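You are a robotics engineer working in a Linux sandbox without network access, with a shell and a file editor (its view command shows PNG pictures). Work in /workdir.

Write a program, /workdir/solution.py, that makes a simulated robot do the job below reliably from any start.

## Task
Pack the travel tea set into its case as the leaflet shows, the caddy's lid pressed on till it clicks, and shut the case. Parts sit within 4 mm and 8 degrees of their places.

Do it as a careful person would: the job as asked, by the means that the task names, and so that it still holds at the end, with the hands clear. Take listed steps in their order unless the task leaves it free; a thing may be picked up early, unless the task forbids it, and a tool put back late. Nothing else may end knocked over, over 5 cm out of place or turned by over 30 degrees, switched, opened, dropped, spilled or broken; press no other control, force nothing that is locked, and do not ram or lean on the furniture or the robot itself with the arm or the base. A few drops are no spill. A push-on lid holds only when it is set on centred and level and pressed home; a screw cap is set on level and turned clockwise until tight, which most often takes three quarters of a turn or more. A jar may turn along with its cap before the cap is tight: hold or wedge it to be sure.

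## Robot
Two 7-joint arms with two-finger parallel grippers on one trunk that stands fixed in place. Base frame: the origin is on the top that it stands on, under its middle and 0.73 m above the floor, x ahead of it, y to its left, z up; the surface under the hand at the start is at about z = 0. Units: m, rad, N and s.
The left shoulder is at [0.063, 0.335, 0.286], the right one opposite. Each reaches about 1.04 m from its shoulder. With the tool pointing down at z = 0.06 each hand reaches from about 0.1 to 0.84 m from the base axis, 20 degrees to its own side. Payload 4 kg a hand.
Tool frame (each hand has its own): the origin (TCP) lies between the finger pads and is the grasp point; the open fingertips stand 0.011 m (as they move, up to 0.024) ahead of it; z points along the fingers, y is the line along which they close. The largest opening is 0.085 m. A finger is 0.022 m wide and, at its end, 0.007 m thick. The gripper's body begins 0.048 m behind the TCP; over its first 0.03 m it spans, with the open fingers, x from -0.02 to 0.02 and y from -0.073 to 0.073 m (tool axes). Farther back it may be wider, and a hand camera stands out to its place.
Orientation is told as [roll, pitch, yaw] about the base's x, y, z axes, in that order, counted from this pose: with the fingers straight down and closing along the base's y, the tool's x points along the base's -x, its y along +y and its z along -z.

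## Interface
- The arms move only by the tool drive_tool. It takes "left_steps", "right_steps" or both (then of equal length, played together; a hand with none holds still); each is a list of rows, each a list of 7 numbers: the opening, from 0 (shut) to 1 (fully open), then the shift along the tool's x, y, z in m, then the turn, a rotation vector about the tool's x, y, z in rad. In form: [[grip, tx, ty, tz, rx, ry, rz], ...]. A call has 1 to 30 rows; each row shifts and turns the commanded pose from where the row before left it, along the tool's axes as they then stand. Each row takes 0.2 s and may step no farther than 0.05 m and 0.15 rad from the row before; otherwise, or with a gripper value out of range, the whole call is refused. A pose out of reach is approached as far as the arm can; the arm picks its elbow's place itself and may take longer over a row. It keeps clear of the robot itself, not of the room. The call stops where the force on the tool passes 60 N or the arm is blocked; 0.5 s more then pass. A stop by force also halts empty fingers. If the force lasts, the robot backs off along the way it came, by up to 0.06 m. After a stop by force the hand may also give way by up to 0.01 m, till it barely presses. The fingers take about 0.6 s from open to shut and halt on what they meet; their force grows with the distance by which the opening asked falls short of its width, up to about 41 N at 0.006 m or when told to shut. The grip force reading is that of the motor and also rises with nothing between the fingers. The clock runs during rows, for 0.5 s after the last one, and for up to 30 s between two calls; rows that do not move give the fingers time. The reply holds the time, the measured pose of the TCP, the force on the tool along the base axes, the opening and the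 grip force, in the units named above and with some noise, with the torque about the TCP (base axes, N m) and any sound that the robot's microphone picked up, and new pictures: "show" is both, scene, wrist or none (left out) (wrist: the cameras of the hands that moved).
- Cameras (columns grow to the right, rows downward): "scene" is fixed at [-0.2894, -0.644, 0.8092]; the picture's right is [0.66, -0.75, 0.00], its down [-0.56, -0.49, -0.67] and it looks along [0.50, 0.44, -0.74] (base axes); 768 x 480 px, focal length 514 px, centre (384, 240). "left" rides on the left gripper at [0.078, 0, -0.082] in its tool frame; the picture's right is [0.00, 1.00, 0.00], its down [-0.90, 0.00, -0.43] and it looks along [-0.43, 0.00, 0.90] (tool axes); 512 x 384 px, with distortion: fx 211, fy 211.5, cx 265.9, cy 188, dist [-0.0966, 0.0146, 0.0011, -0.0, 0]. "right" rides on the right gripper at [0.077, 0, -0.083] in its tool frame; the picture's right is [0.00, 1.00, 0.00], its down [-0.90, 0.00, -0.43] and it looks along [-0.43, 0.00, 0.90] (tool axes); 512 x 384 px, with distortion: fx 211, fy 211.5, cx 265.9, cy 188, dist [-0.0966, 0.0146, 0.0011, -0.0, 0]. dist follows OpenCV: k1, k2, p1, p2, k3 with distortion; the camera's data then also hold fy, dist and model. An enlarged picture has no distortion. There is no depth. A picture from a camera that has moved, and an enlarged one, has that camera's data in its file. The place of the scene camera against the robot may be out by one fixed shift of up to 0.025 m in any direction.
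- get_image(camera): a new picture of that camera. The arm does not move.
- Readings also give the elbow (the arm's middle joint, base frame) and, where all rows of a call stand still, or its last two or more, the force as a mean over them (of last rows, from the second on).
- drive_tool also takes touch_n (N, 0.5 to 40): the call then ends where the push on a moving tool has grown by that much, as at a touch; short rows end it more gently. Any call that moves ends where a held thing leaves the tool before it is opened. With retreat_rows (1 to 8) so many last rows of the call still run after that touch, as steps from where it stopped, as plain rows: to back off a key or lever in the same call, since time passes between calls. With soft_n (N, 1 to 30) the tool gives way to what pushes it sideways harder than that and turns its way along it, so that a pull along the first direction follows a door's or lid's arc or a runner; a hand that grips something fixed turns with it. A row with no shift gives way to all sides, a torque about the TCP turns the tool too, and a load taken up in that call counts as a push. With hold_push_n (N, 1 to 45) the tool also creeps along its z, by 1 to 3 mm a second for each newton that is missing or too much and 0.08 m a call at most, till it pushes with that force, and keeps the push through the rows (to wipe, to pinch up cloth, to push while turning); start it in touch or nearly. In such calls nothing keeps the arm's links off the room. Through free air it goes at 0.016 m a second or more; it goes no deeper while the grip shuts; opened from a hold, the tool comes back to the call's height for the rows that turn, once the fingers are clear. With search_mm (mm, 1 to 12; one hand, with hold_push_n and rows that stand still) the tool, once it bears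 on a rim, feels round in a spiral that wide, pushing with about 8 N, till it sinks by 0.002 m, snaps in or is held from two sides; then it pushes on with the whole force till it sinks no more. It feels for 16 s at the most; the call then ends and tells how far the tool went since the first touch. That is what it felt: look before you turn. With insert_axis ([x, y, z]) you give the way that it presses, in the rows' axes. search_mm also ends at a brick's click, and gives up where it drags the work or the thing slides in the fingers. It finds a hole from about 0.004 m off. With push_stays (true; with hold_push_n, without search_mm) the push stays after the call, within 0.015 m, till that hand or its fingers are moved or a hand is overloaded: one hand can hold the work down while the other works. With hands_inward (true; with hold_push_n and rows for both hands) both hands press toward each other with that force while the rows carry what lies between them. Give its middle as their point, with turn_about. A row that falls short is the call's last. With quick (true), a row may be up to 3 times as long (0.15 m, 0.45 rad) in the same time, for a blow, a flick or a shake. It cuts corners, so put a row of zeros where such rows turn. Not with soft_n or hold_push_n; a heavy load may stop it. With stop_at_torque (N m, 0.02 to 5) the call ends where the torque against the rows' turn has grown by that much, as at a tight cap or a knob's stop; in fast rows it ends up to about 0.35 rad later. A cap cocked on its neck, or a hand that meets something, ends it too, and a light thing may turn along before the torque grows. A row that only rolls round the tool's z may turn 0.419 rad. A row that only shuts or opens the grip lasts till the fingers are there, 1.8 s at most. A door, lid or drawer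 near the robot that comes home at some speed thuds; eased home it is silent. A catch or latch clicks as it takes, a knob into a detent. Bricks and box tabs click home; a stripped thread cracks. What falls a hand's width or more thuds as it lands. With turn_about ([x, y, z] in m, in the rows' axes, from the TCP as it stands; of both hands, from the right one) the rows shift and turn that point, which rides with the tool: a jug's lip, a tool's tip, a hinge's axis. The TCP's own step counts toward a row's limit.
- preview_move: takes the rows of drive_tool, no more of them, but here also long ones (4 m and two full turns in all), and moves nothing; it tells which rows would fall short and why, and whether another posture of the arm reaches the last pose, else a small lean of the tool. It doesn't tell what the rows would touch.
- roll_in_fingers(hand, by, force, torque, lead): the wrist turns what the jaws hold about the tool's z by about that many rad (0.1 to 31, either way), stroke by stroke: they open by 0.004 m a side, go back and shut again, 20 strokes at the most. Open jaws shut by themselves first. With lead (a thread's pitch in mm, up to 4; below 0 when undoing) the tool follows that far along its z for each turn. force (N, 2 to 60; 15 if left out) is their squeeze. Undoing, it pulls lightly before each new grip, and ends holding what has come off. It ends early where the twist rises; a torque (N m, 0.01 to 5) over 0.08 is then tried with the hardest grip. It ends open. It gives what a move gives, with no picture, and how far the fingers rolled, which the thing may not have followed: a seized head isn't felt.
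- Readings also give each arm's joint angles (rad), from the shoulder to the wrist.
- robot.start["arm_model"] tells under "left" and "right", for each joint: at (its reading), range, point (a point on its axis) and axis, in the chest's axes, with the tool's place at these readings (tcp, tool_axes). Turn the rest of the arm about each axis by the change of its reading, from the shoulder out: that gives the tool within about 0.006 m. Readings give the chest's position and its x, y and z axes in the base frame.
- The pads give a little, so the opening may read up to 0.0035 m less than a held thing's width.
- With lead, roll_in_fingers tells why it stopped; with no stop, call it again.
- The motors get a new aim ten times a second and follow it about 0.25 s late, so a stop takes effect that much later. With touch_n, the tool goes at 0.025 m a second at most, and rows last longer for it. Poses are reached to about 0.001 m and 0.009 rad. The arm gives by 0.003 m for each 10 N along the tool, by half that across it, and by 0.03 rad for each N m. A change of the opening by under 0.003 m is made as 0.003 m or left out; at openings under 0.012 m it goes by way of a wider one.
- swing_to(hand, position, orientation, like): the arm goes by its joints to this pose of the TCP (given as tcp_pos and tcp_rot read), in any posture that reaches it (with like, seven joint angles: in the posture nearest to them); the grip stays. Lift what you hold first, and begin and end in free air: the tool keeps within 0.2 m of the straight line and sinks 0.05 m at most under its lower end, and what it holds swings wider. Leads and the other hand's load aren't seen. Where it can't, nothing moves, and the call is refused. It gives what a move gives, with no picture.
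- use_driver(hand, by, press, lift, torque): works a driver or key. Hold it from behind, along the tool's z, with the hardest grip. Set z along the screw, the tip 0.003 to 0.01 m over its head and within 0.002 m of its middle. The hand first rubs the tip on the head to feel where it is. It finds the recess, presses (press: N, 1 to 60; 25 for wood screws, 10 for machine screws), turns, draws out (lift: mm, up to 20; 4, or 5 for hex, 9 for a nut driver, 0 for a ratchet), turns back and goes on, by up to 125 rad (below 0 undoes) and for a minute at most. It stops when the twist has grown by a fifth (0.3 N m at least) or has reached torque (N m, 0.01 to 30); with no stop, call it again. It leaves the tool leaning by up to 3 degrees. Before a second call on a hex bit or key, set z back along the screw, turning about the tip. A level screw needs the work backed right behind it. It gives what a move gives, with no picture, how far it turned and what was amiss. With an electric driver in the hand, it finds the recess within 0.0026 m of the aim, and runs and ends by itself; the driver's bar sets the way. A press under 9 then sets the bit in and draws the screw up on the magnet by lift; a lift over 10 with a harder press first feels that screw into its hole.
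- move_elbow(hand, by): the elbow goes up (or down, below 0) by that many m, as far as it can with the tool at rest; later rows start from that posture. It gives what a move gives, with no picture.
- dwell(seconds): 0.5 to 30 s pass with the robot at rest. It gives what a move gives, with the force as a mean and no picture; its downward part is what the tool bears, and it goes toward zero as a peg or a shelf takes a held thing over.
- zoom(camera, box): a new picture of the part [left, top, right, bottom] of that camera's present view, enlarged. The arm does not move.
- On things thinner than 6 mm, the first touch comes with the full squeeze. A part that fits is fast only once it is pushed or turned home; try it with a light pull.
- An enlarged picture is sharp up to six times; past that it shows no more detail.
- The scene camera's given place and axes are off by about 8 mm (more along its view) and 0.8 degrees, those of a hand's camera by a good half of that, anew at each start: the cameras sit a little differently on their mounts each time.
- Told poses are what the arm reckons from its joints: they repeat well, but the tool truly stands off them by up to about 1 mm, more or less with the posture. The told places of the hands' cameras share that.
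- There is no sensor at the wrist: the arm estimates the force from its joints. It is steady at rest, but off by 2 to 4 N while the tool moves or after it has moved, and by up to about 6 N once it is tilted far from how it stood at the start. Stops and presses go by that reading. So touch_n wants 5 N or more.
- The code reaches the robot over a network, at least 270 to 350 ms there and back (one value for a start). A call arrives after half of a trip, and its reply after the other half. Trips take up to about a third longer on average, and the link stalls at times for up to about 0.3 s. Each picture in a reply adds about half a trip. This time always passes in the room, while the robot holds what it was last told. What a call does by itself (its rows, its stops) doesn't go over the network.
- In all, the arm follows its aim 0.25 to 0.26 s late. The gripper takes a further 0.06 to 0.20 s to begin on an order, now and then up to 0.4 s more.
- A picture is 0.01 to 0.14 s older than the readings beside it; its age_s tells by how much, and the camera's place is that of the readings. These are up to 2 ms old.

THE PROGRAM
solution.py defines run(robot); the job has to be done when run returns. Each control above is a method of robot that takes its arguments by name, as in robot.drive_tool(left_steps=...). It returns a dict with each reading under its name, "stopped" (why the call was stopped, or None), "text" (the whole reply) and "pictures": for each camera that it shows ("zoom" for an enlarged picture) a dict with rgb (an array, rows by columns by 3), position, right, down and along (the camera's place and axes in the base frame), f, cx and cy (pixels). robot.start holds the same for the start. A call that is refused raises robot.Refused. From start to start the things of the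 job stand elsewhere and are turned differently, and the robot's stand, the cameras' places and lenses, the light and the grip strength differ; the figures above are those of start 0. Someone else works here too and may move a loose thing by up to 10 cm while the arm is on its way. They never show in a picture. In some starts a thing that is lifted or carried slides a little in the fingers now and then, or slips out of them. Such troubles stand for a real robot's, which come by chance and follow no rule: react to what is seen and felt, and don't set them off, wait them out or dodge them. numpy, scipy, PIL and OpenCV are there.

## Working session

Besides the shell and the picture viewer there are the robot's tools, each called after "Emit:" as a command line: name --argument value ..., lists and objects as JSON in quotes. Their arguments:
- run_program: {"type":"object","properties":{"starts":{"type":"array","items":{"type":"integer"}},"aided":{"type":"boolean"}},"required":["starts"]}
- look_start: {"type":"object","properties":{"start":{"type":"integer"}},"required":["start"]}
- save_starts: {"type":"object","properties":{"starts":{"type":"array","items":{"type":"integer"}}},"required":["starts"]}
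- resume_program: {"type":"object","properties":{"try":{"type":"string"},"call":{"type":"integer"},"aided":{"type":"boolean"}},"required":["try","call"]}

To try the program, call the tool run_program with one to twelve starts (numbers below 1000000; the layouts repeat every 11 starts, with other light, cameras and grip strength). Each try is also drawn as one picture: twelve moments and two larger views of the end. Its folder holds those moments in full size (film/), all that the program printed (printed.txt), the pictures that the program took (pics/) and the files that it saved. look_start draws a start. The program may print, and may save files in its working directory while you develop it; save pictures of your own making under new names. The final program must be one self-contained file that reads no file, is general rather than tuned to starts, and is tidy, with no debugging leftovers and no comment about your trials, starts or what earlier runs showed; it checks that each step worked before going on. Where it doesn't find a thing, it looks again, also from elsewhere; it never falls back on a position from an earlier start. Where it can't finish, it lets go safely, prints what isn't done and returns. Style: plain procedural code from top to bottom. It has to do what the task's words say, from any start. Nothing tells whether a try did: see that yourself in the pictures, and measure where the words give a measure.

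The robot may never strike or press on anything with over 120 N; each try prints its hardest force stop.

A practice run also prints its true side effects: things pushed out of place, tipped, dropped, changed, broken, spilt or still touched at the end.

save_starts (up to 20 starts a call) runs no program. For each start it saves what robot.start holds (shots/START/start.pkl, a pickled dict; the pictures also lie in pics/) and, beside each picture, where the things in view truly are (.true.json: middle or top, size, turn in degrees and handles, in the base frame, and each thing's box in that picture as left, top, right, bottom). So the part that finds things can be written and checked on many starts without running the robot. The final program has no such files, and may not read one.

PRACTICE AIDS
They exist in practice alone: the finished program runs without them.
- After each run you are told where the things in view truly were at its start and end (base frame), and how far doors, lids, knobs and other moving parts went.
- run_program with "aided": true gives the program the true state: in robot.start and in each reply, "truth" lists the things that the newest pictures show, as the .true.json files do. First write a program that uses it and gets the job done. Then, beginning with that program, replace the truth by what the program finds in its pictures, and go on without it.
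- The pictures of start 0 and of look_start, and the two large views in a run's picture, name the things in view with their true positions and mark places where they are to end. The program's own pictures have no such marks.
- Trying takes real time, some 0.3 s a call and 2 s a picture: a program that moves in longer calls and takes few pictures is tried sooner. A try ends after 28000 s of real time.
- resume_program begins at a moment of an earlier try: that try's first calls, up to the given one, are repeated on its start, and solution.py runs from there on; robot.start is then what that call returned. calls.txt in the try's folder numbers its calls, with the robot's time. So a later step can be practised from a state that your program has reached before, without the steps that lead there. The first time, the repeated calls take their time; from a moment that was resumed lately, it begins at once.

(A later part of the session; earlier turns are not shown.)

```bash
cd /workdir/dev; wc -l src/*.py; cat src/10_basics.py src/20_room.py src/30_plan.py
```

```text
  148 src/10_basics.py
  176 src/20_room.py
  213 src/30_plan.py
  188 src/40_shapes.py
  131 src/50_vision.py
  168 src/55_detect.py
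  156 src/60_robot.py
  230 src/70_survey.py
  300 src/80_pack.py
  129 src/85_shut.py
 1839 total
"""Packs the travel tea set into its case as the leaflet shows, and shuts the case.

Lengths are in mm and angles in rad; a pose is a 4 x 4 matrix. A part's origin is the middle of
its foot, with the spout toward -x. The case's origin is the middle of its floor, with the hinge
toward +y. Things are found by fitting their edges to pictures from the hand cameras.
"""
from functools import lru_cache
from itertools import product

import cv2
import numpy as np
from numpy.lib.stride_tricks import sliding_window_view
from numpy.linalg import inv, norm
from scipy.ndimage import gaussian_filter1d, minimum_filter1d
from scipy.sparse import csr_matrix
from scipy.sparse.csgraph import dijkstra
from scipy.spatial.transform import Rotation

X, Y, Z = np.eye(3)
FINGERS_DOWN = np.diag([-1., 1., -1., 1.])
SIDE = {'left': 1, 'right': -1}
FULL_OPENING = 85.
BOARD_TOP = 8.
LID_OPEN, LID_ON_CATCH = np.radians([108, 2.5])
LID_TOP = 82.
LEAFLET_LEAN = np.radians(27)
PATIENCE = 36

# Per part: the width that the fingers meet; how many turns leave it the same (0: any); the ways to
# hold it, best first (height, how far the fingertips reach past that, shift along x, roll about x);
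# the blocks that hold it, the gripped one first (half length, half width, bottom, top, corner
# radius, shift along x).
KINDS = {
    'pot': dict(width=58., same=1, holds=[(27, 7, 0, 0)],
                blocks=[(29, 29, 0, 47, 29), (11, 4, 9, 43, 3, 36), (11, 6, 21, 47, 3, -36)]),
    'infuser': dict(width=41., same=0, holds=[(31, 6, 0, 0)], blocks=[(21, 21, 0, 32, 21)]),
    'pot lid': dict(width=14., same=0, holds=[(20, 5.5, 0, 0)],
                    blocks=[(7, 7, 11, 24.5, 7), (21.5, 21.5, 0, 9, 21.5), (13, 13, 0, 12, 13)]),
    'pitcher': dict(width=50., same=1, holds=[(48, 12, 0, 0), (34, 9, 0, 0)],
                    blocks=[(25, 25, 0, 62, 25), (5, 3, 50, 62, 3, -25)]),
    'caddy': dict(width=44., same=0, holds=[(38, 11, 0, 0)], blocks=[(22, 22, 0, 56, 22)]),
    'caddy lid': dict(width=44.4, same=0, holds=[(12, 8, 0, 0), (14, 6, 0, 0)], blocks=[(22.2, 22.2, 0, 16, 22.2)]),
    'cup': dict(width=50., same=0, holds=[(31, 9, 0, 0), (31, 6, 0, 0)], blocks=[(25, 25, 0, 32, 25)]),
    'scoop': dict(width=26., same=2, blocks=[(46, 13, 0, 15, 0)],
                  holds=[(13, 5, along, roll) for roll in (0, -0.2, 0.2) for along in (0, -25, 25)]),
}

# The foam's round pockets (x, y, radius) and the scoop's slot (x, y, half length, half width).
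POCKETS = [(-72.3, 26.4, 29.9), (25.9, 28.5, 25.9), (94., 28.5, 22.9), (-90.3, -41.7, 21.5), (-14.2, -41.7, 21.5)]
SLOT = (72.9, -41.7, 46.9, 13.9)
FOAM_TOP = 26.

# The leaflet's steps: the part, its seat in the case, the height of the rim that it passes on
# its way there, and the earlier step whose part it sits in or on.
STEPS = [
    ('pot', (*POCKETS[0][:2], 8.), FOAM_TOP, None),
    ('infuser', (*POCKETS[0][:2], 24.5), 55., 0),
    ('pot lid', (*POCKETS[0][:2], 50.), 56.5, 1),
    ('pitcher', (*POCKETS[1][:2], 8.), FOAM_TOP, None),
    ('caddy', (*POCKETS[2][:2], 8.), FOAM_TOP, None),
    ('caddy lid', (*POCKETS[2][:2], 52.), 64., 4),
    ('cup', (*POCKETS[3][:2], 8.), FOAM_TOP, None),
    ('cup', (*POCKETS[4][:2], 8.), FOAM_TOP, None),
    ('cup', (*POCKETS[3][:2], 17.3), 40., 6),
    ('cup', (*POCKETS[4][:2], 17.3), 40., 7),
    ('scoop', (*SLOT[:2], 20.), FOAM_TOP, None),
]

# What the program knows and holds at present; run() fills it.
state = {}


# ---------------------------------------------------------------- poses

def pose(at=(0, 0, 0), turn=(0, 0, 0)):
    """Poses from shifts and rotation vectors, each one or many."""
    at, turn = np.broadcast_arrays(np.asarray(at, float), np.asarray(turn, float))
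    T = np.zeros(at.shape[:-1] + (4, 4))
    T[..., :3, :3] = Rotation.from_rotvec(turn.reshape(-1, 3).copy()).as_matrix().reshape(at.shape + (3,))
    T[..., :3, 3], T[..., 3, 3] = at, 1
    return T


def about(axis, angle):
    return pose(turn=np.multiply.outer(angle, axis))


def shift(axis, length):
    return pose(np.multiply.outer(length, axis))


def origin(T):
    return T[..., :3, 3]


def turn_of(T):
    return Rotation.from_matrix(T[..., :3, :3].reshape(-1, 3, 3)).as_rotvec().reshape(T.shape[:-2] + (3,))


def turned(T, vectors):
    return vectors @ np.swapaxes(T[..., :3, :3], -1, -2)


def placed(T, points):
    return turned(T, points) + T[..., None, :3, 3]


def dot(a, b):
    return (a * b).sum(-1)


def unit(v):
    return v / (norm(v, axis=-1, keepdims=True) + 1e-12)


def tilt_of(T):
    return np.arccos(np.clip(np.abs(T[..., 2, 2]), 0, 1))


def yaw_of(T):
    return np.arctan2(T[..., 1, 0] - T[..., 0, 1], T[..., 0, 0] + T[..., 1, 1])


def levelled(T):
    """The pose set flat on the table."""
    return pose(origin(T) * [1, 1, 0], yaw_of(T) * Z)


def apart(A, B):
    """The distance and the angle between two poses."""
    return norm(origin(A) - origin(B), axis=-1), norm(turn_of(inv(A) @ B), axis=-1)


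def every(*values):
    """All combinations of the values, as one flat array for each."""
    return [grid.ravel() for grid in np.meshgrid(*values, indexing='ij')]


def between(poses, step=4., angle=0.03):
    """Closely spaced poses on straight lines through the given ones."""
    path = [poses[0]]
    for A, B in zip(poses[:-1], poses[1:]):
        distance, swing = apart(A, B)
        share = np.linspace(0, 1, int(max(distance / step, swing / angle)) + 2)[1:]
        path.extend(shift(origin(B) - origin(A), share) @ A @ about(turn_of(inv(A) @ B), share))


# ---------------------------------------------------------------- the arms and what stands in their way

def other_hand(hand):
    return 'left' if hand == 'right' else 'right'


def shoulder(hand):
    return np.array([60., 330. * SIDE[hand], 286.])


def posture(hand, T):
    """Joint angles, elbow, wrist and slack to the nearest limit (below 0: out of reach), elbow up."""
    upper, fore = 420., 315.
    wrist = origin(T) - 309.5 * T[..., :3, 2]
    arm = wrist - shoulder(hand)
    reach = norm(arm, axis=-1)
    span = np.clip(reach, 110, upper + fore - 1)
    heading = np.arctan2(arm[..., 1], arm[..., 0])
    rise = np.arcsin(arm[..., 2] / reach) + np.arccos((upper ** 2 + span ** 2 - fore ** 2) / (2 * upper * span))
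    out = unit(arm * [1, 1, 0])
    elbow = shoulder(hand) + upper * (np.cos(rise)[..., None] * out + np.sin(rise)[..., None] * Z)
    forearm, across, fingers = unit(wrist - elbow), np.cross(Z, out), T[..., :3, 2]
    hinge = unit(np.cross(forearm, fingers))
    roll = np.arctan2(dot(np.cross(across, hinge), forearm), dot(across, hinge))
    bend = np.arccos(np.clip(dot(forearm, fingers), -1, 1))
    spin = np.arctan2(dot(np.cross(-hinge, T[..., :3, 1]), fingers), dot(-hinge, T[..., :3, 1]))
    fold = np.arccos((span ** 2 - upper ** 2 - fore ** 2) / (2 * upper * fore))
    side = SIDE[hand]
    joints = np.stack([-side * heading, np.pi / 2 - rise, 0 * rise, fold, side * roll, bend, side * spin], -1)
    slack = np.min([(reach - 252) / 100, (718 - reach) / 100, 2.6 - np.abs(heading), 2.5 - np.abs(roll),
                    2 * (bend - 0.25), 2 * (1.97 - bend), 2.85 - np.abs(spin)], axis=0)
    return joints, elbow, wrist, slack


def high_pose(hand, heading, radius=380.):
    """Fingers down, above everything on the table, with the camera away from the shoulder."""
    foot = pose(shoulder(hand) * [1, 1, 0]) @ about(Z, heading)
    return foot @ pose((radius, 0, 380), np.pi * Z) @ FINGERS_DOWN


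def rest_pose(hand):
    return high_pose(hand, SIDE[hand] * 1.0)


def fingertip(opening):
    """How far the fingertips stand ahead of the tool's origin."""
    return np.sqrt(57.5 ** 2 - (opening / 2 - 5.5) ** 2) - 33


def gripper_balls(opening):
    """The gripper with its cameras and wrist as balls (x, y, z, radius) in the tool's frame."""
    tip, half = fingertip(opening), opening / 2
    finger = [(x, half + 3.5, tip - back, 3.5) for x in (-7.5, 0, 7.5) for back in (3.5, 11, 19, 27, 35)]
    finger += [(0, half + 7.5, tip - back, 7) for back in (14, 24, 34)]
    finger += [(x, half + 6, tip - 47, 7.5) for x in (-12, 0, 12)]
    finger += [(0, half + 16, tip - 51, 15), (0, 29 + 0.66 * half, -56, 17),
               (0, 47 + 0.26 * half, -78, 19), (0, 23, -67, 20), (0, 23, -88, 20), (59, 28, -152, 24)]
    middle = [(0, 0, -67, 20), (-37, 0, -98, 18), (-37, 0, -110, 18), (76, 0, -96, 19), (87, 0, -103, 20),
              (55, 0, -115, 20), (59, 0, -152, 24), (0, 0, -265, 50), (0, 0, -310, 58)]
    middle += [(0, 0, -back, 40) for back in (118, 150, 185, 220)]
    return np.vstack([finger, np.array(finger) * [1, -1, 1, 1], middle])


def part_balls(kind, T):
    """Points all over a part that stands at T, as balls of no size."""
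    points = []
    for length, width, bottom, top, corner, *ahead in KINDS[kind]['blocks']:
        x, y, z = every(*[np.linspace(a, b, int((b - a) / 16) + 2)
                          for a, b in ((-length, length), (-width, width), (bottom, top))])
        flat = np.c_[x, y]
        core = np.clip(flat, [corner - length, corner - width], [length - corner, width - corner])
        flat = core + unit(flat - core) * np.minimum(norm(flat - core, axis=1, keepdims=True), corner)
        outside = (np.abs(x) == length) | (np.abs(y) == width) | (z == bottom)
        points.append(np.c_[flat + [sum(ahead), 0], z][outside])
    points = placed(T, np.vstack(points))
    return np.c_[points, np.zeros(len(points))]


def arm_balls(hand, T, balls):
    """Middles and radii, in the base frame, of the tool's balls and of more along the arm."""
    _, elbow, wrist, _ = posture(hand, T)
    links = [wrist + share * (elbow - wrist) for share in (0.25, 0.5, 0.75)]
    links += [elbow + share * (shoulder(hand) - elbow) for share in (0, 0.2, 0.4)]
    middles = np.concatenate([placed(T, balls[:, :3]), np.stack(links, -2)], -2)
    return middles, np.r_[balls[:, 3], 55, 55, 55, 70, 60, 55]


def block(T, length, width, bottom, top, corner=0, ahead=0):
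    """An upright box in the frame T, with rounded corners: a cylinder where they meet."""
    middle = T @ pose((ahead, 0, (bottom + top) / 2))
    half = np.array([length, width, (top - bottom) / 2])
    return inv(middle), half, corner, origin(middle), np.abs(middle[:3, :3]) @ half


def gap(points, solid):
    """The distance of points from a block, below 0 inside it."""
    to_block, half, corner = solid[:3]
    x, y, z = (np.abs(placed(to_block, points)) - half + [corner, corner, 0]).T
    flat = np.hypot(np.maximum(x, 0), np.maximum(y, 0)) + np.minimum(np.maximum(x, y), 0) - corner
    return np.hypot(np.maximum(flat, 0), np.maximum(z, 0)) + np.minimum(np.maximum(flat, z), 0)


def clearance(middles, radii, solids, enough=30.):
    """The least gap between the solids and the balls along the last axis, counted up to enough."""
    points = middles.reshape(-1, 3)
    radii = np.broadcast_to(radii, middles.shape[:-1]).ravel()
    least = np.full(len(points), enough)
    low = points[:, 2] - radii - enough
    for solid in solids:
        middle, extent = solid[3:]
        near = np.flatnonzero(low < middle[2] + extent[2])
        for axis in (1, 0):
            near = near[np.abs(points[near, axis] - middle[axis]) < extent[axis] + radii[near] + enough]
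        least[near] = np.minimum(least[near], gap(points[near], solid) - radii[near])
    return least.reshape(middles.shape[:-1]).min(-1)


def room(hand, T, balls, solids):
    """The clearance of the whole arm with its tool at T, and the slack of its joints."""
    slack = np.asarray(posture(hand, T)[3])
    gaps, near = np.full(slack.shape, -1.), slack > -0.3
    if near.any():
        gaps[near] = clearance(*arm_balls(hand, T[near], balls), solids)
    return gaps, slack


def lid_frame(case, angle):
    """The frame in which the lid, opened by that angle, has the coordinates of the shut lid."""
    return case @ pose((0, 78, 30)) @ about(X, -angle) @ pose((0, -78, -30))


def part_solids(kind, T):
    return [block(T, *sizes) for sizes in KINDS[kind]['blocks']]


def lid_solids(case):
    lid = lid_frame(case, state['lid'])
    return [block(lid, 130, 77, 30, LID_TOP + 2), block(lid @ shift(Y, -85), 16, 8.5, 36, 40)]


def case_solids():
    case = state['case']
    return ([block(case, 130, 77, 0, FOAM_TOP)]
            + [block(case @ shift(Y, y), 130, 2.5, 0, 30) for y in (-74.5, 74.5)]
            + [block(case, 2.5, 77, 0, 30, 0, x) for x in (-127.5, 127.5)])


def stand_solids():
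    """The camera pole with its foot, and the columns of both arms."""
    solids = [block(pose(), 85, 50, 0, 130, 45, -30), block(about(Y, -0.2), 35, 35, 0, 1200, 35)]
    for hand in SIDE:
        foot = pose(shoulder(hand) * [1, 1, 0])
        solids += [block(foot, 53, 53, 0, 150, 53), block(foot, 66, 66, 150, 340, 66)]
    return solids


def scenery(but=None):
    """All that stands on the table; but is a part, 'case', 'lid' or 'leaflet' to leave out."""
    solids = stand_solids()
    if state['leaflet'] is not None and but != 'leaflet':
        solids += [block(state['leaflet'] @ about(X, -LEAFLET_LEAN) @ shift(Y, 30), 212, 32, 0, 300),
                   block(state['leaflet'] @ shift(Y, 155), 212, 40, 0, 200)]
    if state['case'] is not None:
        solids += ([] if but == 'case' else case_solids()) + ([] if but == 'lid' else lid_solids(state['case']))
    return solids + [solid for part in state['parts'] if part is not but
                     for solid in part_solids(part['kind'], part['pose'])]


def solids_for(hand, but=None):
    """All that the hand must not touch: the scenery, the table and the other arm at rest."""
    other = other_hand(hand)
    middles, radii = arm_balls(other, rest_pose(other), np.array([(0, 0, -90, 105), (0, 0, -260, 70)]))
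    arm = [block(pose(middle), r + 15, r + 15, -r - 15, r + 15, r) for middle, r in zip(middles, radii)]
    return scenery(but) + arm + [block(pose(), 2000, 2000, -50, 3)]


# ---------------------------------------------------------------- planning

def strain(gaps, slack, least):
    """The cost of standing this near to things and to the joints' limits; endless if too near."""
    cost = (np.maximum(22 - gaps, 0) / 10) ** 2 + 8 * np.maximum(0.5 - slack, 0) ** 2
    return np.where((gaps >= least) & (slack > 0), cost, np.inf)


def passable(hand, path, balls, solids, least):
    gaps, slack = room(hand, path, balls, solids)
    jumps = np.abs(np.diff(posture(hand, path)[0], axis=0)).max(axis=1)
    return (gaps >= least) & (slack > min(slack[0], slack[-1], 0) - 0.05) & np.r_[True, jumps < 0.5]


def lattice(hand, A, B, twist):
    """Poses on an arc round the shoulder from A to B, with copies moved sideways and upward."""
    centre = shoulder(hand) * [1, 1, 0]
    a, b = [complex(*(origin(T) - centre)[:2]) for T in (A, B)]
    count = int(max(apart(A, B)[0] / 28, abs(twist) / 0.16, apart(A, B)[1] / 0.16)) + 3
    share = np.linspace(0, 1, count)
    headings = np.angle([a, b])
    spot = np.interp(share, [0, 1], np.abs([a, b])) * np.exp(1j * np.interp(share, [0, 1], headings))
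    arc = about(Z, twist * share) @ about(turn_of(about(Z, -twist) @ B @ inv(A)), share) @ A
    arc[:, :3, 3] = centre + np.c_[spot.real, spot.imag, np.interp(share, [0, 1], [A[2, 3], B[2, 3]])]
    way = (b - a) * 1j if abs(b - a) > 30 else a
    sideways, up = every(np.arange(-6, 7) * 30., np.arange(12) * 28.)
    moves = pose(np.outer(sideways, unit(np.array([way.real, way.imag, 0]))) + np.outer(up, Z))
    return (moves @ arc[:, None]).reshape(count, 13, 12, 4, 4)


def cheapest_way(nodes, joints, cost, first, last):
    """The cheapest chain of neighbouring lattice nodes from the first to the last, or None."""
    number = np.arange(cost.size).reshape(cost.shape)
    starts, ends = [], []
    for step in zip(*every((0, 1), (-1, 0, 1), (-1, 0, 1))):
        source = tuple(slice(max(-s, 0), n - max(s, 0)) for s, n in zip(step, cost.shape))
        target = tuple(slice(max(s, 0), n - max(-s, 0)) for s, n in zip(step, cost.shape))
        starts.append(number[source].ravel())
        ends.append(number[target].ravel())
    i, j, cost = np.concatenate(starts), np.concatenate(ends), cost.ravel()
    open_ = np.isfinite(cost[i] + cost[j]) & (np.abs(joints[i] - joints[j]).max(axis=1) < 0.8)
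    i, j = i[open_], j[open_]
    weight = (norm(origin(nodes[i]) - origin(nodes[j]), axis=1) + 5) * (cost[i] + cost[j])
    total, before = dijkstra(csr_matrix((weight, (i, j)), (cost.size,) * 2), indices=first, return_predecessors=True)
    if not np.isfinite(total[last]):
        return None
    chain = [last]
    while chain[-1] != first:
        chain.append(before[chain[-1]])
    return chain[::-1]


def direct_route(hand, A, B, balls, solids):
    """A free path from A to B that keeps low and away from things, or None."""
    ends = room(hand, np.array([A, B]), balls, solids)[0].min()
    line = between([A, B])
    if apart(A, B)[0] < 200 and passable(hand, line, balls, solids, min(ends - 1, 15)).all():
        return line
    change = posture(hand, B)[0] - posture(hand, A)[0]
    expected = -SIDE[hand] * (change[0] + change[6] + 0.4 * change[4])
    twists = yaw_of(B @ inv(A)) + 2 * np.pi * np.arange(-1, 2)
    for twist in sorted(twists[np.abs(twists - expected) < 4], key=lambda t: abs(t - expected)):
        grid = lattice(hand, A, B, twist)
        nodes = grid.reshape(-1, 4, 4)
        joints = posture(hand, nodes)[0]
        cost = 1 + strain(*room(hand, nodes, balls, solids), 4) + nodes[:, 2, 3] / 150
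        first, last = np.ravel_multi_index(([0, len(grid) - 1], [6, 6], [0, 0]), grid.shape[:3])
        cost[[first, last]] = 1
        for _ in range(8):
            chain = cheapest_way(nodes, joints, cost.reshape(grid.shape[:3]), first, last)
            if chain is None:
                break
            path = between(nodes[chain])
            free = passable(hand, path, balls, solids, min(ends - 1, 4))
            if free.all():
                return path
            nearest = np.argmin(norm(origin(nodes[chain]) - origin(path[np.argmin(free)]), axis=1))
            cost[chain[int(np.clip(nearest, 1, len(chain) - 2))]] = np.inf
    return None


def route(hand, A, B, balls, solids):
    path = direct_route(hand, A, B, balls, solids)
    if path is None:
        stop = high_pose(hand, np.angle(complex(*((origin(A) + origin(B)) / 2 - shoulder(hand))[:2])))
        legs = [direct_route(hand, A, stop, balls, solids), direct_route(hand, stop, B, balls, solids)]
        if all(leg is not None for leg in legs) and room(hand, stop, balls, solids)[0] > 10:
            return np.concatenate(legs)
    return path


@lru_cache
def holds(kind):
    """Tool poses in a part's frame, one column for each side of the part, and the cost of each."""
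    shape = KINDS[kind]
    sides = np.radians([0, 180] if kind == 'scoop' else np.arange(0, 360, 15))
    rank, lean, side = every(range(len(shape['holds'])), np.radians(np.arange(-72, 73, 8)), sides)
    height, bite, along, roll = np.array(shape['holds'], float)[rank].T
    touch = np.c_[-5 * np.clip(lean / 0.5, -1, 1), 0 * lean, fingertip(shape['width']) - bite]
    tools = (pose(np.c_[along, 0 * along, height]) @ about(X, roll) @ about(Z, side) @ about(Y, lean)
             @ FINGERS_DOWN @ pose(-touch))
    cost = 5 * lean ** 2 + 1.5 * np.abs(lean) + 0.1 * np.abs(along) + 20 * np.abs(roll) + 1.2 * (rank > 0)
    cost += 3 * np.abs(np.sin(side)) * (shape['same'] == 1)
    own = part_solids(kind, pose())
    for opening, solids in ((wide_opening(kind), own), (shape['width'], own[1:])):
        balls = gripper_balls(opening)
        cost[clearance(placed(tools, balls[:, :3]), balls[:, 3], solids) < 1.5] = np.inf
    return tools.reshape(-1, len(sides), 4, 4), cost.reshape(-1, len(sides))


def wide_opening(kind):
    return KINDS[kind]['width'] + 16


def loose_opening(kind):
    return KINDS[kind]['width'] + 8


def backed_off(T, length=70.):
    return T @ shift(Z, -length)


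def lifted(T):
    """Where a part that is gripped at T is taken first: up, and back from under any overhang."""
    return pose(-70 * T[..., :3, 2] * [1, 1, 0] + 35 * Z) @ T


def pick_cost(hand, part, tools):
    """The cost of reaching each tool pose with open fingers, gripping the part and lifting it."""
    kind = part['kind']
    wide, shut = gripper_balls(wide_opening(kind)), gripper_balls(KINDS[kind]['width'])
    others, cost = solids_for(hand, part), 0
    for T, balls, least in ((tools, wide, 2.5), (tools, shut, 2.5), (backed_off(tools, 35), wide, 2.5),
                            (backed_off(tools), wide, 6), (lifted(tools), shut, 6)):
        cost = cost + strain(*room(hand, T, balls, others), least) / 3
    return cost


def seat_cost(hand, part, tools, depth):
    """The cost of lowering the part by depth to each tool pose, and how far above it to let go."""
    loose, solids = gripper_balls(loose_opening(part['kind'])), solids_for(hand, part)
    tips, drop = loose[loose[:, 2] > loose[0, 2] - 16], np.full(tools.shape[:-2], 11.)
    for height in np.arange(10., -1, -1):
        free = clearance(placed(shift(Z, height) @ tools, tips[:, :3]), tips[:, 3], solids, 2.) >= 1.3
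        drop = np.where(free & (drop == height + 1), height, drop)
    end, cost = shift(Z, drop) @ tools, np.where(drop < min(11, depth - 2), 0.5 * drop, np.inf)
    for T, least in ((end, 1.3), (shift(Z, depth / 2 + 8) @ tools, 2), (shift(Z, depth + 16) @ tools, 5),
                     (backed_off(end, 30), 2), (backed_off(end), 5)):
        cost = cost + strain(*room(hand, T, loose, solids), least) / 3
    return cost, drop


def same_turns(kind):
    count = KINDS[kind]['same'] or 24
    return about(Z, 2 * np.pi * np.arange(count) / count)


def best_holds(part, seat, depth):
    """(cost, hand, hold) for each way to take the part that also lets it reach the seat, best first."""
    tools, own_cost = holds(part['kind'])
    sides, found = tools.shape[1], []
    for hand in SIDE:
        total = own_cost + pick_cost(hand, part, part['pose'] @ tools) + 0.7 * (hand != state['hand'])
        if seat is not None:
            there = seat_cost(hand, part, seat @ tools, depth)[0]
            spins = [posture(hand, T @ tools)[0][..., 6] for T in (part['pose'], seat)]
            total = total + np.min([np.roll(there, k, 1) + 0.2 * np.abs(np.roll(spins[1], k, 1) - spins[0])
                                    for k in range(0, sides, sides // len(same_turns(part['kind'])))], axis=0)
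        found += [(total[index], hand, tools[index]) for index in zip(*np.nonzero(np.isfinite(total)))]
    return sorted(found, key=lambda way: way[0])


def tab_pinch(case, angle, lean, skew, camera_side):
    """The tool pinching the lid's tab by its side edges; it leans to the front and is skewed sideways."""
    spot = origin(lid_frame(pose(), angle) @ pose((0, -91, 38)))
    return (case @ pose(spot) @ about(X, lean) @ about(Y, skew) @ about(Z, camera_side * np.pi / 2) @ FINGERS_DOWN
            @ pose((3.5 * camera_side, 0, 7.5 - fingertip(32))))


def lid_swings():
    """(cost, hand, tool poses, last lid angle) for each way to lead the lid down by its tab, best first."""
    case, found = state['case'], []
    angles = np.linspace(state['lid'], np.radians(3), 22)
    leans = np.radians(np.arange(-60, 76, 5))
    pinched, wide = gripper_balls(32), gripper_balls(44)
    for hand, skew, camera_side in product(SIDE, np.radians([0, 5, -5, 10, -10]), (1, -1)):
        solids = solids_for(hand, 'lid')
        tools = np.array([tab_pinch(case, angle, leans, skew, camera_side) for angle in angles])
        cost = strain(*room(hand, tools, wide, solids), 5)
        for k, angle in enumerate(angles):
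            shell = [block(lid_frame(case, angle), 130, 77, 30, LID_TOP + 2)]
            cost[k, np.minimum(*[room(hand, tools[k], b, shell)[0] for b in (pinched, wide)]) < 1.2] = np.inf
        cost[0] += strain(*room(hand, backed_off(tools[0]), wide, solids + lid_solids(case)), 6)
        joints = posture(hand, tools)[0]
        change = leans[:, None] - leans
        totals, came_from = [cost[0]], []
        for k in range(1, len(angles)):
            pivot = np.abs(change + angles[k] - angles[k - 1]) * (12 if angles[k] > 1.3 else 2)
            smooth = (np.abs(change) < 0.2) & (np.abs(joints[k][:, None] - joints[k - 1]).max(-1) < 0.8)
            step = np.where(smooth, totals[-1] + pivot, np.inf)
            if not np.isfinite(step.min(1) + cost[k]).any():
                break
            totals.append(step.min(1) + cost[k])
            came_from.append(step.argmin(1))
        chain = [int(np.argmin(totals[-1]))]
        for sources in came_from[::-1]:
            chain.insert(0, sources[chain[0]])
        last = angles[len(chain) - 1]
        if last < 0.8:
            found.append((totals[-1].min() + 300 * last + 60 * abs(skew), hand, tools[np.arange(len(chain)), chain], last))
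    return sorted(found, key=lambda way: way[0])
```

```bash
cd /workdir/dev; cat src/60_robot.py src/70_survey.py
```

```text
# ---------------------------------------------------------------- working the robot

def call(control, **arguments):
    reply = getattr(state['robot'], control)(**arguments)
    state['now'] = {**state['now'], **reply}
    state['sounds'] += str(reply.get('heard') or '') + ' '
    return reply


def reading(name):
    return np.array(state['now'][state['hand'] + '_' + name])


def tool_pose():
    return pose(1000 * reading('tcp_pos'), Rotation.from_euler('xyz', reading('tcp_rot')).as_rotvec()) @ FINGERS_DOWN


def aim():
    """The pose that the working hand was last told."""
    return state['aim'][state['hand']]


def drive(poses, **options):
    """Leads the working hand through the poses, a row for each. Returns why it stopped early, or None."""
    hand = state['hand']
    for chunk in np.split(poses, range(30, len(poses), 30)):
        steps = inv(np.concatenate([[aim()], chunk[:-1]])) @ chunk
        rows = np.c_[np.full(len(chunk), state['grip'][hand] / FULL_OPENING), origin(steps) / 1000, turn_of(steps)]
        stopped = call('drive_tool', **{hand + '_steps': rows.tolist()}, **options)['stopped']
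        path = between([aim(), *chunk], 0.2, 0.002) if stopped else chunk[-1:]
        state['aim'][hand] = path[np.argmin(np.dot([1, 100], apart(path, tool_pose())))]
        if state['load'] and 1000 * reading('opening') < KINDS[state['load']['kind']]['width'] / 3:
            state['load'], state['missed'] = None, (origin(tool_pose()), True)
            raise RuntimeError('a part slipped out of the fingers')
        if stopped:
            return stopped
    return None


def set_grip(opening):
    """Opens or shuts the fingers and returns the opening at which they halt."""
    if opening != state['grip'][state['hand']]:
        state['grip'][state['hand']] = opening
        drive(aim()[None])
    return 1000 * reading('opening')


def glide(T, step=10., **options):
    """Moves the tool straight to T. Returns why it stopped early, or None."""
    return drive(between([aim(), T], step, step / 200)[1:], **options)


def tool_balls():
    balls, load = gripper_balls(1000 * reading('opening')), state['load']
    return np.vstack([balls, part_balls(load['kind'], load['pose'])]) if load else balls


def held_solids():
    return part_solids(state['load']['kind'], tool_pose() @ state['load']['pose']) if state['load'] else []


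def follow(path, gaps):
    """Drives along a close path, slowly where the gaps to things are small."""
    distances, angles = apart(path[:-1], path[1:])
    near = minimum_filter1d(gaps, 11)[1:]
    time = np.cumsum(np.maximum(distances / np.clip(1.2 * near, 9, 36), angles / np.clip(near / 250, 0.05, 0.11)))
    if drive(path[1:][np.r_[np.diff(time.astype(int)) > 0, True]]):
        state['astray'] = True
        raise RuntimeError('the arm met something on its way')
    if np.dot(apart(tool_pose(), aim()), (1 / 2.5, 1 / 0.04)) > 1.3:
        drive(aim()[None])
        distance, angle = apart(tool_pose(), aim())
        print('OFF', distance, angle, reading('joint angles'))
        state['aim'][state['hand']] = tool_pose() if distance > 2 or angle > 0.025 else aim()
        if distance > 8 or angle > 0.06:
            raise RuntimeError('the arm fell short of its aim')


def travel(T):
    """Takes the working hand, with what it holds, to T. Returns False if there is no free way."""
    hand, balls = state['hand'], tool_balls()
    solids = solids_for(hand)
    path = route(hand, aim(), T, balls, solids)
    if path is not None:
        for leg in np.split(path, range(90, len(path) - 20, 90)):
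            raise_elbow()
            leg = between([aim(), *leg])
            follow(leg, room(hand, leg, balls, solids)[0])
        raise_elbow()
    return path is not None


def raise_elbow():
    """Brings the elbow back to the posture that the planning takes for granted."""
    if norm(1000 * reading('elbow') - posture(state['hand'], aim())[1]) > 140:
        call('move_elbow', hand=state['hand'], by=0.3)


def park():
    if not travel(rest_pose(state['hand'])):
        raise RuntimeError('there is no free way to the rest pose')


def take_hand(hand):
    """Makes this the working hand; the other one rests meanwhile."""
    if hand != state['hand']:
        park()
        state['hand'] = hand


def frame_of(picture):
    axes = Rotation.from_matrix(np.c_[picture['right'], picture['down'], picture['along']])
    return pose(1000 * np.array(picture['position']), axes.as_rotvec())


def eye_at(hand, T):
    """Where the hand's camera is with the tool at T."""
    return T @ state['mount'][hand] @ state['lens'][hand]


def look(points):
    """An enlarged picture of the points from the working hand's camera."""
    hand, size = state['hand'], np.array([512., 384.])
    wide = state['wide'][hand]
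    rays = placed(inv(eye_at(hand, tool_pose())), points)
    flat = rays[:, :2] / np.maximum(rays[:, 2], 0.5 * norm(rays, axis=1))[:, None]
    flat *= np.polyval([wide['dist'][1], wide['dist'][0], 1], dot(flat, flat))[:, None]
    spots = np.clip(flat * wide['f'] + [wide['cx'], wide['cy']], 0, size)
    half = size / 2 * np.clip(max(np.ptp(spots, axis=0) / size), 1 / 6, 0.99)
    middle = np.clip((spots.min(0) + spots.max(0)) / 2, half + 1, size - half - 1)
    picture = call('zoom', camera=hand, box=[*(middle - half).tolist(), *(middle + half).tolist()])['pictures']['zoom']
    return dict(eye=frame_of(picture), hand=hand, f=picture['f'], centre=np.array([picture['cx'], picture['cy']]),
                rgb=np.asarray(picture['rgb'], np.float32), fingers=finger_solids(tool_pose(), 1000 * reading('opening')))


def around(kind, T, margin):
    """Points that enclose a thing with that margin."""
    points = placed(T, look_of(kind)[0][::5, 0])
    return np.vstack([points + margin * way for way in (X, Y, -X, -Y)])


def begin(robot):
    """Takes the start's readings and parks both arms, by ways that lie above everything on the table."""
    state.update(robot=robot, now=robot.start, wide=robot.start['pictures'], sounds='', aim={}, mount={},
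                 grip=dict.fromkeys(SIDE, FULL_OPENING), lens={hand: pose() for hand in SIDE}, white={},
                 calibrated=set(), case=None, lid=LID_OPEN, leaflet=None, sighting={}, astray=True, parts=[],
                 missed=(None, False), plain={}, stood=[], load=None, packed={}, clicked=False, shut=False)
    for hand in SIDE:
        state['hand'] = hand
        state['aim'][hand], state['mount'][hand] = tool_pose(), inv(tool_pose()) @ frame_of(robot.start['pictures'][hand])
    for hand in sorted(SIDE, key=lambda h: -SIDE[h] * state['aim'][h][1, 3]):
        state['hand'] = hand
        glide(shift(Z, max(320 - aim()[2, 3], 0)) @ aim(), 30.)
        park()


# ---------------------------------------------------------------- looking about

CELLS = np.transpose(every(np.arange(40., 720, 40), np.arange(-880., 900, 40), [30.]))


def viewpoints(hand, target, nearest, farthest, count=1500):
    """Tool poses, well clear of everything, from which the hand's camera has the target before it."""
    dice = np.random.default_rng(0)
    turns = (about(Z, dice.uniform(-np.pi, np.pi, count)) @ about(X, dice.uniform(-0.4, 0.4, count))
             @ about(Y, dice.uniform(-0.6, 0.6, count)) @ FINGERS_DOWN)
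    rays = unit(np.c_[dice.uniform(-0.4, 0.4, count), dice.uniform(-0.5, -0.1, count), np.ones(count)])
    spots = eye_at(hand, turns) @ pose(rays * dice.uniform(nearest, farthest, (count, 1)))
    tools = pose(target - origin(spots)) @ turns
    gaps, slack = room(hand, tools, tool_balls(), solids_for(hand) + [block(pose(), 2000, 2000, 0, 70)])
    return tools[(gaps > 28) & (slack > 0.25)]


def in_view(hand, tools, points, solids):
    """For each tool pose, which of the points the camera sees well, clear of the fingers."""
    eyes = eye_at(hand, tools)
    x, y, z = np.moveaxis(placed(inv(eyes), points), -1, 0)
    seen = (np.abs(x) < 0.85 * z) & (y > -0.8 * z) & (y < 0.08 * z)
    for k, eye in enumerate(eyes):
        seen[k, seen[k]] = in_sight(origin(eye), points[seen[k]], solids)
    return seen


def detour(hand, tools):
    """How far the arm's joints have to turn to reach each tool pose."""
    return np.abs(posture(hand, tools)[0] - posture(hand, state['aim'][hand])[0]).max(-1) + 3 * (hand != state['hand'])


def calibrate(hand):
    """Measures how the hand's camera sits on its mount, from views of the case from several sides."""
    take_hand(hand)
    case, solids, pictures = state['case'], scenery('case'), []
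    spreads = np.array([10, 10, 0.05, 3, 3, 3, 0.006, 0.006, 0.006])

    def case_at(numbers):
        return case @ pose((*numbers[:2], 0), numbers[2] * Z)

    def place(numbers, picture):
        return inv(picture['eye'] @ pose(numbers[3:6], numbers[6:])) @ case_at(numbers)

    points = look_of('case')[0][::20, 0]
    tools = np.vstack([viewpoints(hand, origin(case), *span)[:100] for span in ((210, 330), (330, 620))])
    seen = in_view(hand, tools, placed(case, points), solids)
    tools, seen = tools[seen.mean(1) > 0.7], seen[seen.mean(1) > 0.7]
    rays = np.array([unit(placed(place(numbers, dict(eye=tools @ state['mount'][hand])), points))
                     for numbers in np.vstack([np.diag(spreads), np.zeros(9)])])
    slopes = (rays[:9] - rays[9]) * seen[..., None] / 0.003
    gains, known = np.einsum('itpc,jtpc->tij', slopes, slopes), np.eye(9)
    untried = np.ones(len(tools), bool)
    while untried.any() and len(pictures) < 5:
        best = np.argmax(np.where(untried, np.linalg.slogdet(known + gains)[1] - 0.1 * detour(hand, tools), -np.inf))
        untried[best] = False
        if travel(tools[best]):
            pictures.append(look(around('case', case, 15)))
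            known = known + gains[best]
    numbers, score, _ = adjust('case', pictures, place, spreads, solids, (14, 7, 3, 1, 1)) if pictures else (0, 0, 0)
    print('CAL', hand, len(pictures), np.round(numbers * np.array([1,1,1e3,1,1,1,1e3,1e3,1e3]), 1), round(score, 2))
    if score < 0.55:
        state['astray'] = True
        raise RuntimeError('the case is not where it was')
    state['lens'][hand], state['case'] = pose(numbers[3:6], numbers[6:]), case_at(numbers)
    state['calibrated'].add(hand)
    if state['leaflet'] is not None:
        state['leaflet'] = levelled(fit_landmark('leaflet', state['sighting']['leaflet'], state['leaflet'])[0])


def case_views(*spans):
    """Tool poses of the working hand with a view into the case from these spans of distance, best first."""
    hand, case = state['hand'], state['case']
    tools = np.vstack([viewpoints(hand, origin(case), *span)[:40] for span in spans])
    seen = in_view(hand, tools, placed(case, look_of('case')[0][::20, 0]), scenery('case'))
    return tools[np.argsort(0.05 * detour(hand, tools) + apart(tools, case)[0] / 1000 - seen.mean(1))]


def overviews():
    """Hands and tool poses for wide pictures of the table, first of where the case was."""
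    hands = [state['hand']] + ([] if state['load'] else [other_hand(state['hand'])])
    views = [] if state['case'] is None else [(hands[0], T) for T in case_views((420, 620))[:12:4]]
    for places, hand in product(([(-0.3, 310)], [(-0.8, 330), (-0.3, 450), (0.4, 330), (-0.3, 220), (-0.8, 200)]), hands):
        views += [(hand, high_pose(hand, SIDE[hand] * heading, radius) @ about(Y, 0.3)) for heading, radius in places]
    return views


def wide_look():
    """A picture of all that the working hand's camera sees; the first one tells how it shows grey."""
    picture = look(placed(eye_at(state['hand'], aim()), np.array([(-400., -340, 400), (400, 100, 400)])))
    tint = tints(picture['rgb'])[picture['rgb'][..., 1] > 40]
    state['white'].setdefault(state['hand'], np.median(tint[norm(tint, axis=1) < 0.3], axis=0))
    return picture


def fit_landmark(kind, picture, T):
    solids = held_solids() + (lid_solids(T) if kind == 'case' else [])
    return fit(kind, [picture], T, (8, 8, 3, 0.01, 0.01, 0.04), solids, (14, 7, 3, 2))


def locate(kind, picture):
    """The pose of the case or of the leaflet, if the picture and a closer one show it."""
    for _, _, T in [match for match in sweep(picture, [kind], CELLS, 2.4) if match[0] > 0.38][:2]:
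        close = look(around(kind, T, 25))
        T, score, shown = fit_landmark(kind, close, T)
        note('locate', kind, [close], T, pose(), score, shown)
        if score > 0.6 and shown > 0.6 and colour_score(kind, close, T) > (0.55 if kind == 'case' else 0.7):
            state['sighting'][kind] = close
            return levelled(T)
    return None


def find_landmarks():
    """Finds the case and the leaflet from above."""
    shell = 'case' if state['lid'] > 0.2 else 'lid'
    found = {shell: None, 'leaflet': state['leaflet']}
    travel(shift(Z, max(250 - aim()[2, 3], 0)) @ aim())
    for hand, T in overviews():
        wanted = [kind for kind in found if found[kind] is None]
        if wanted or hand not in state['white']:
            take_hand(hand)
            if travel(T):
                picture = wide_look()
                found.update({kind: locate(kind, picture) for kind in wanted})
    if found[shell] is None:
        raise RuntimeError('the case is not to be seen')
    reversed_ = shell == 'lid' and apart(found[shell], state['case'])[1] > np.pi / 2
    shift_case(found[shell] @ about(Z, np.pi * reversed_))
    state.update(leaflet=found['leaflet'], astray=False)


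def shift_case(case):
    """Takes a new pose for the case; what is packed moves along."""
    for part in state['packed'].values():
        part['pose'] = case @ inv(state['case']) @ part['pose']
    state['case'] = case


def missing():
    """The kinds of which a part has yet to be found."""
    known = [part['kind'] for part in state['parts'] + [state['load']] if part]
    return [kind for kind in KINDS if known.count(kind) < [step[0] for step in STEPS].count(kind)]


def best_view(worth):
    """Takes a hand to where it sees the most of the cells' worth; returns which cells it sees there."""
    cells = np.flatnonzero(worth > 0.03 * worth.max())
    nearby = np.exp(-(norm(CELLS[cells, None] - CELLS[cells], axis=-1) / 120) ** 2)
    peak = np.argmax(nearby @ worth[cells] * worth[cells] ** 0.5)
    solids, views = scenery(), []
    for hand in SIDE:
        tools = viewpoints(hand, CELLS[cells[peak]], 330, 500)[:50]
        seen = in_view(hand, tools, CELLS[cells] - 15 * Z, solids)
        steep = unit(origin(eye_at(hand, tools))[:, None] - CELLS[cells])[..., 2]
        seen &= steep > 0.7
        gains = (seen * steep ** 2) @ worth[cells] / (1 + 0.15 * detour(hand, tools))
        views += [(gain, hand, tool, cells[its]) for gain, tool, its in zip(gains, tools, seen) if its[peak]]
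    for _, hand, tool, seen in sorted(views, key=lambda view: -view[0])[:5]:
        take_hand(hand)
        if travel(tool):
            return seen, cells[peak]
    return cells[:0], cells[peak]


def note_plain(picture, cells):
    """Keeps the cells round which the picture shows nothing but table, or nothing but board."""
    maps = colour_maps(picture)
    for colour, height in (('grey', 0), ('wood', BOARD_TOP)):
        spots = CELLS[cells] * [1, 1, 0] + height * Z
        plain = colour_at(picture, maps, colour, spots[:, None] + np.vstack([18 * circle(8), 36 * circle(24)])).min(1) > 0.4
        state['plain'].update(zip(cells[plain], spots[plain]))


def is_new(kind, T):
    """Whether a part at T would be neither a known part nor an empty pocket that looks like it."""
    centre, spot = centre_of(kind, T), origin(inv(state['case']) @ T)
    solids = [solid for part in state['parts'] for solid in part_solids(part['kind'], part['pose'])
              if not (part['packed'] and centre[2] > centre_of(part['kind'], part['pose'])[2] + 6)]
    return (clearance(centre[None], 0., solids + lid_solids(state['case']) + stand_solids()) > 6
            and not any(kind == like and norm(spot - rim) < 6 for like, rim in LOOKALIKES))


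def inspect(picture, cells, fallen):
    """Takes a close look at each spot of the picture where a missing part seems to stand, and keeps what it finds."""
    tried = []
    for score, kind, T in sweep(picture, missing(), CELLS[cells], 1., fallen):
        spot = centre_of(kind, T)
        if score < 0.36 or len(tried) == 8:
            break
        if (kind not in missing() or any(norm((spot - other)[:2]) < 28 for other in tried) or not is_new(kind, T)
                or not fallen and clearance(spot[None], 0., case_solids()) < 14
                or not in_sight(origin(camera(picture)), spot[None], lid_solids(state['case']))[0]):
            continue
        tried.append(spot)
        close = look(spot + 62 * circle(8))
        for rating, kind, T in recognise(close, list(KINDS), spot, fallen)[:1]:
            note('found?', kind, [close], T, pose(), rating, score)
            if rating > 0.55 and kind in missing() and is_new(kind, T):
                state['parts'].append(dict(kind=kind, pose=T, packed=False, fallen=fallen))


def search():
    """Looks for the missing parts from place after place, first where one was last, else near the known things."""
    (last, fallen), unseen = state['missed'], np.ones(len(CELLS))
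    for _ in range(16):
        if not missing():
            state['stood'] += [origin(part['pose']) for part in state['parts']]
            return
        known = np.array([origin(T) for T in [state['case']] + [part['pose'] for part in state['parts']]])
        hope = np.exp(-norm(CELLS[:, None] - known, axis=-1).min(1) / 170)
        if last is not None:
            hope = 0.02 * hope + np.exp(-(norm((CELLS - last)[:, :2], axis=1) / 110) ** 2)
        hope *= clearance(CELLS[:, None] + (50 if fallen else -15) * Z, 0., scenery()) > 10
        seen, peak = best_view(hope * unseen)
        print('VIEW', state['hand'], origin(aim()).round(), CELLS[peak], len(seen), missing())
        rays = placed(inv(eye_at(state['hand'], aim())), CELLS[seen])
        flat = rays[:, :2] / rays[:, 2:]
        tiles = (np.abs(flat[:, None] - flat) * rays[:, None, 2:] < [150, 105]).all(-1)
        least = 0.25 * (tiles @ (hope * unseen)[seen]).max(initial=0)
        while missing() and len(seen) and (tiles @ (hope * unseen)[seen]).max() > least:
            cells = seen[tiles[np.argmax(tiles @ (hope * unseen)[seen])]]
            picture = look(np.vstack(CELLS[cells, None] + 55 * circle(4)))
            note_plain(picture, cells)
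            inspect(picture, cells, fallen)
            unseen[cells] *= 0.04
        unseen[norm(CELLS - CELLS[peak], axis=1) < 60] *= 1 if len(seen) else 0.04
    state['missed'] = (last, True)
    raise RuntimeError('not found: ' + ', '.join(missing()))
```

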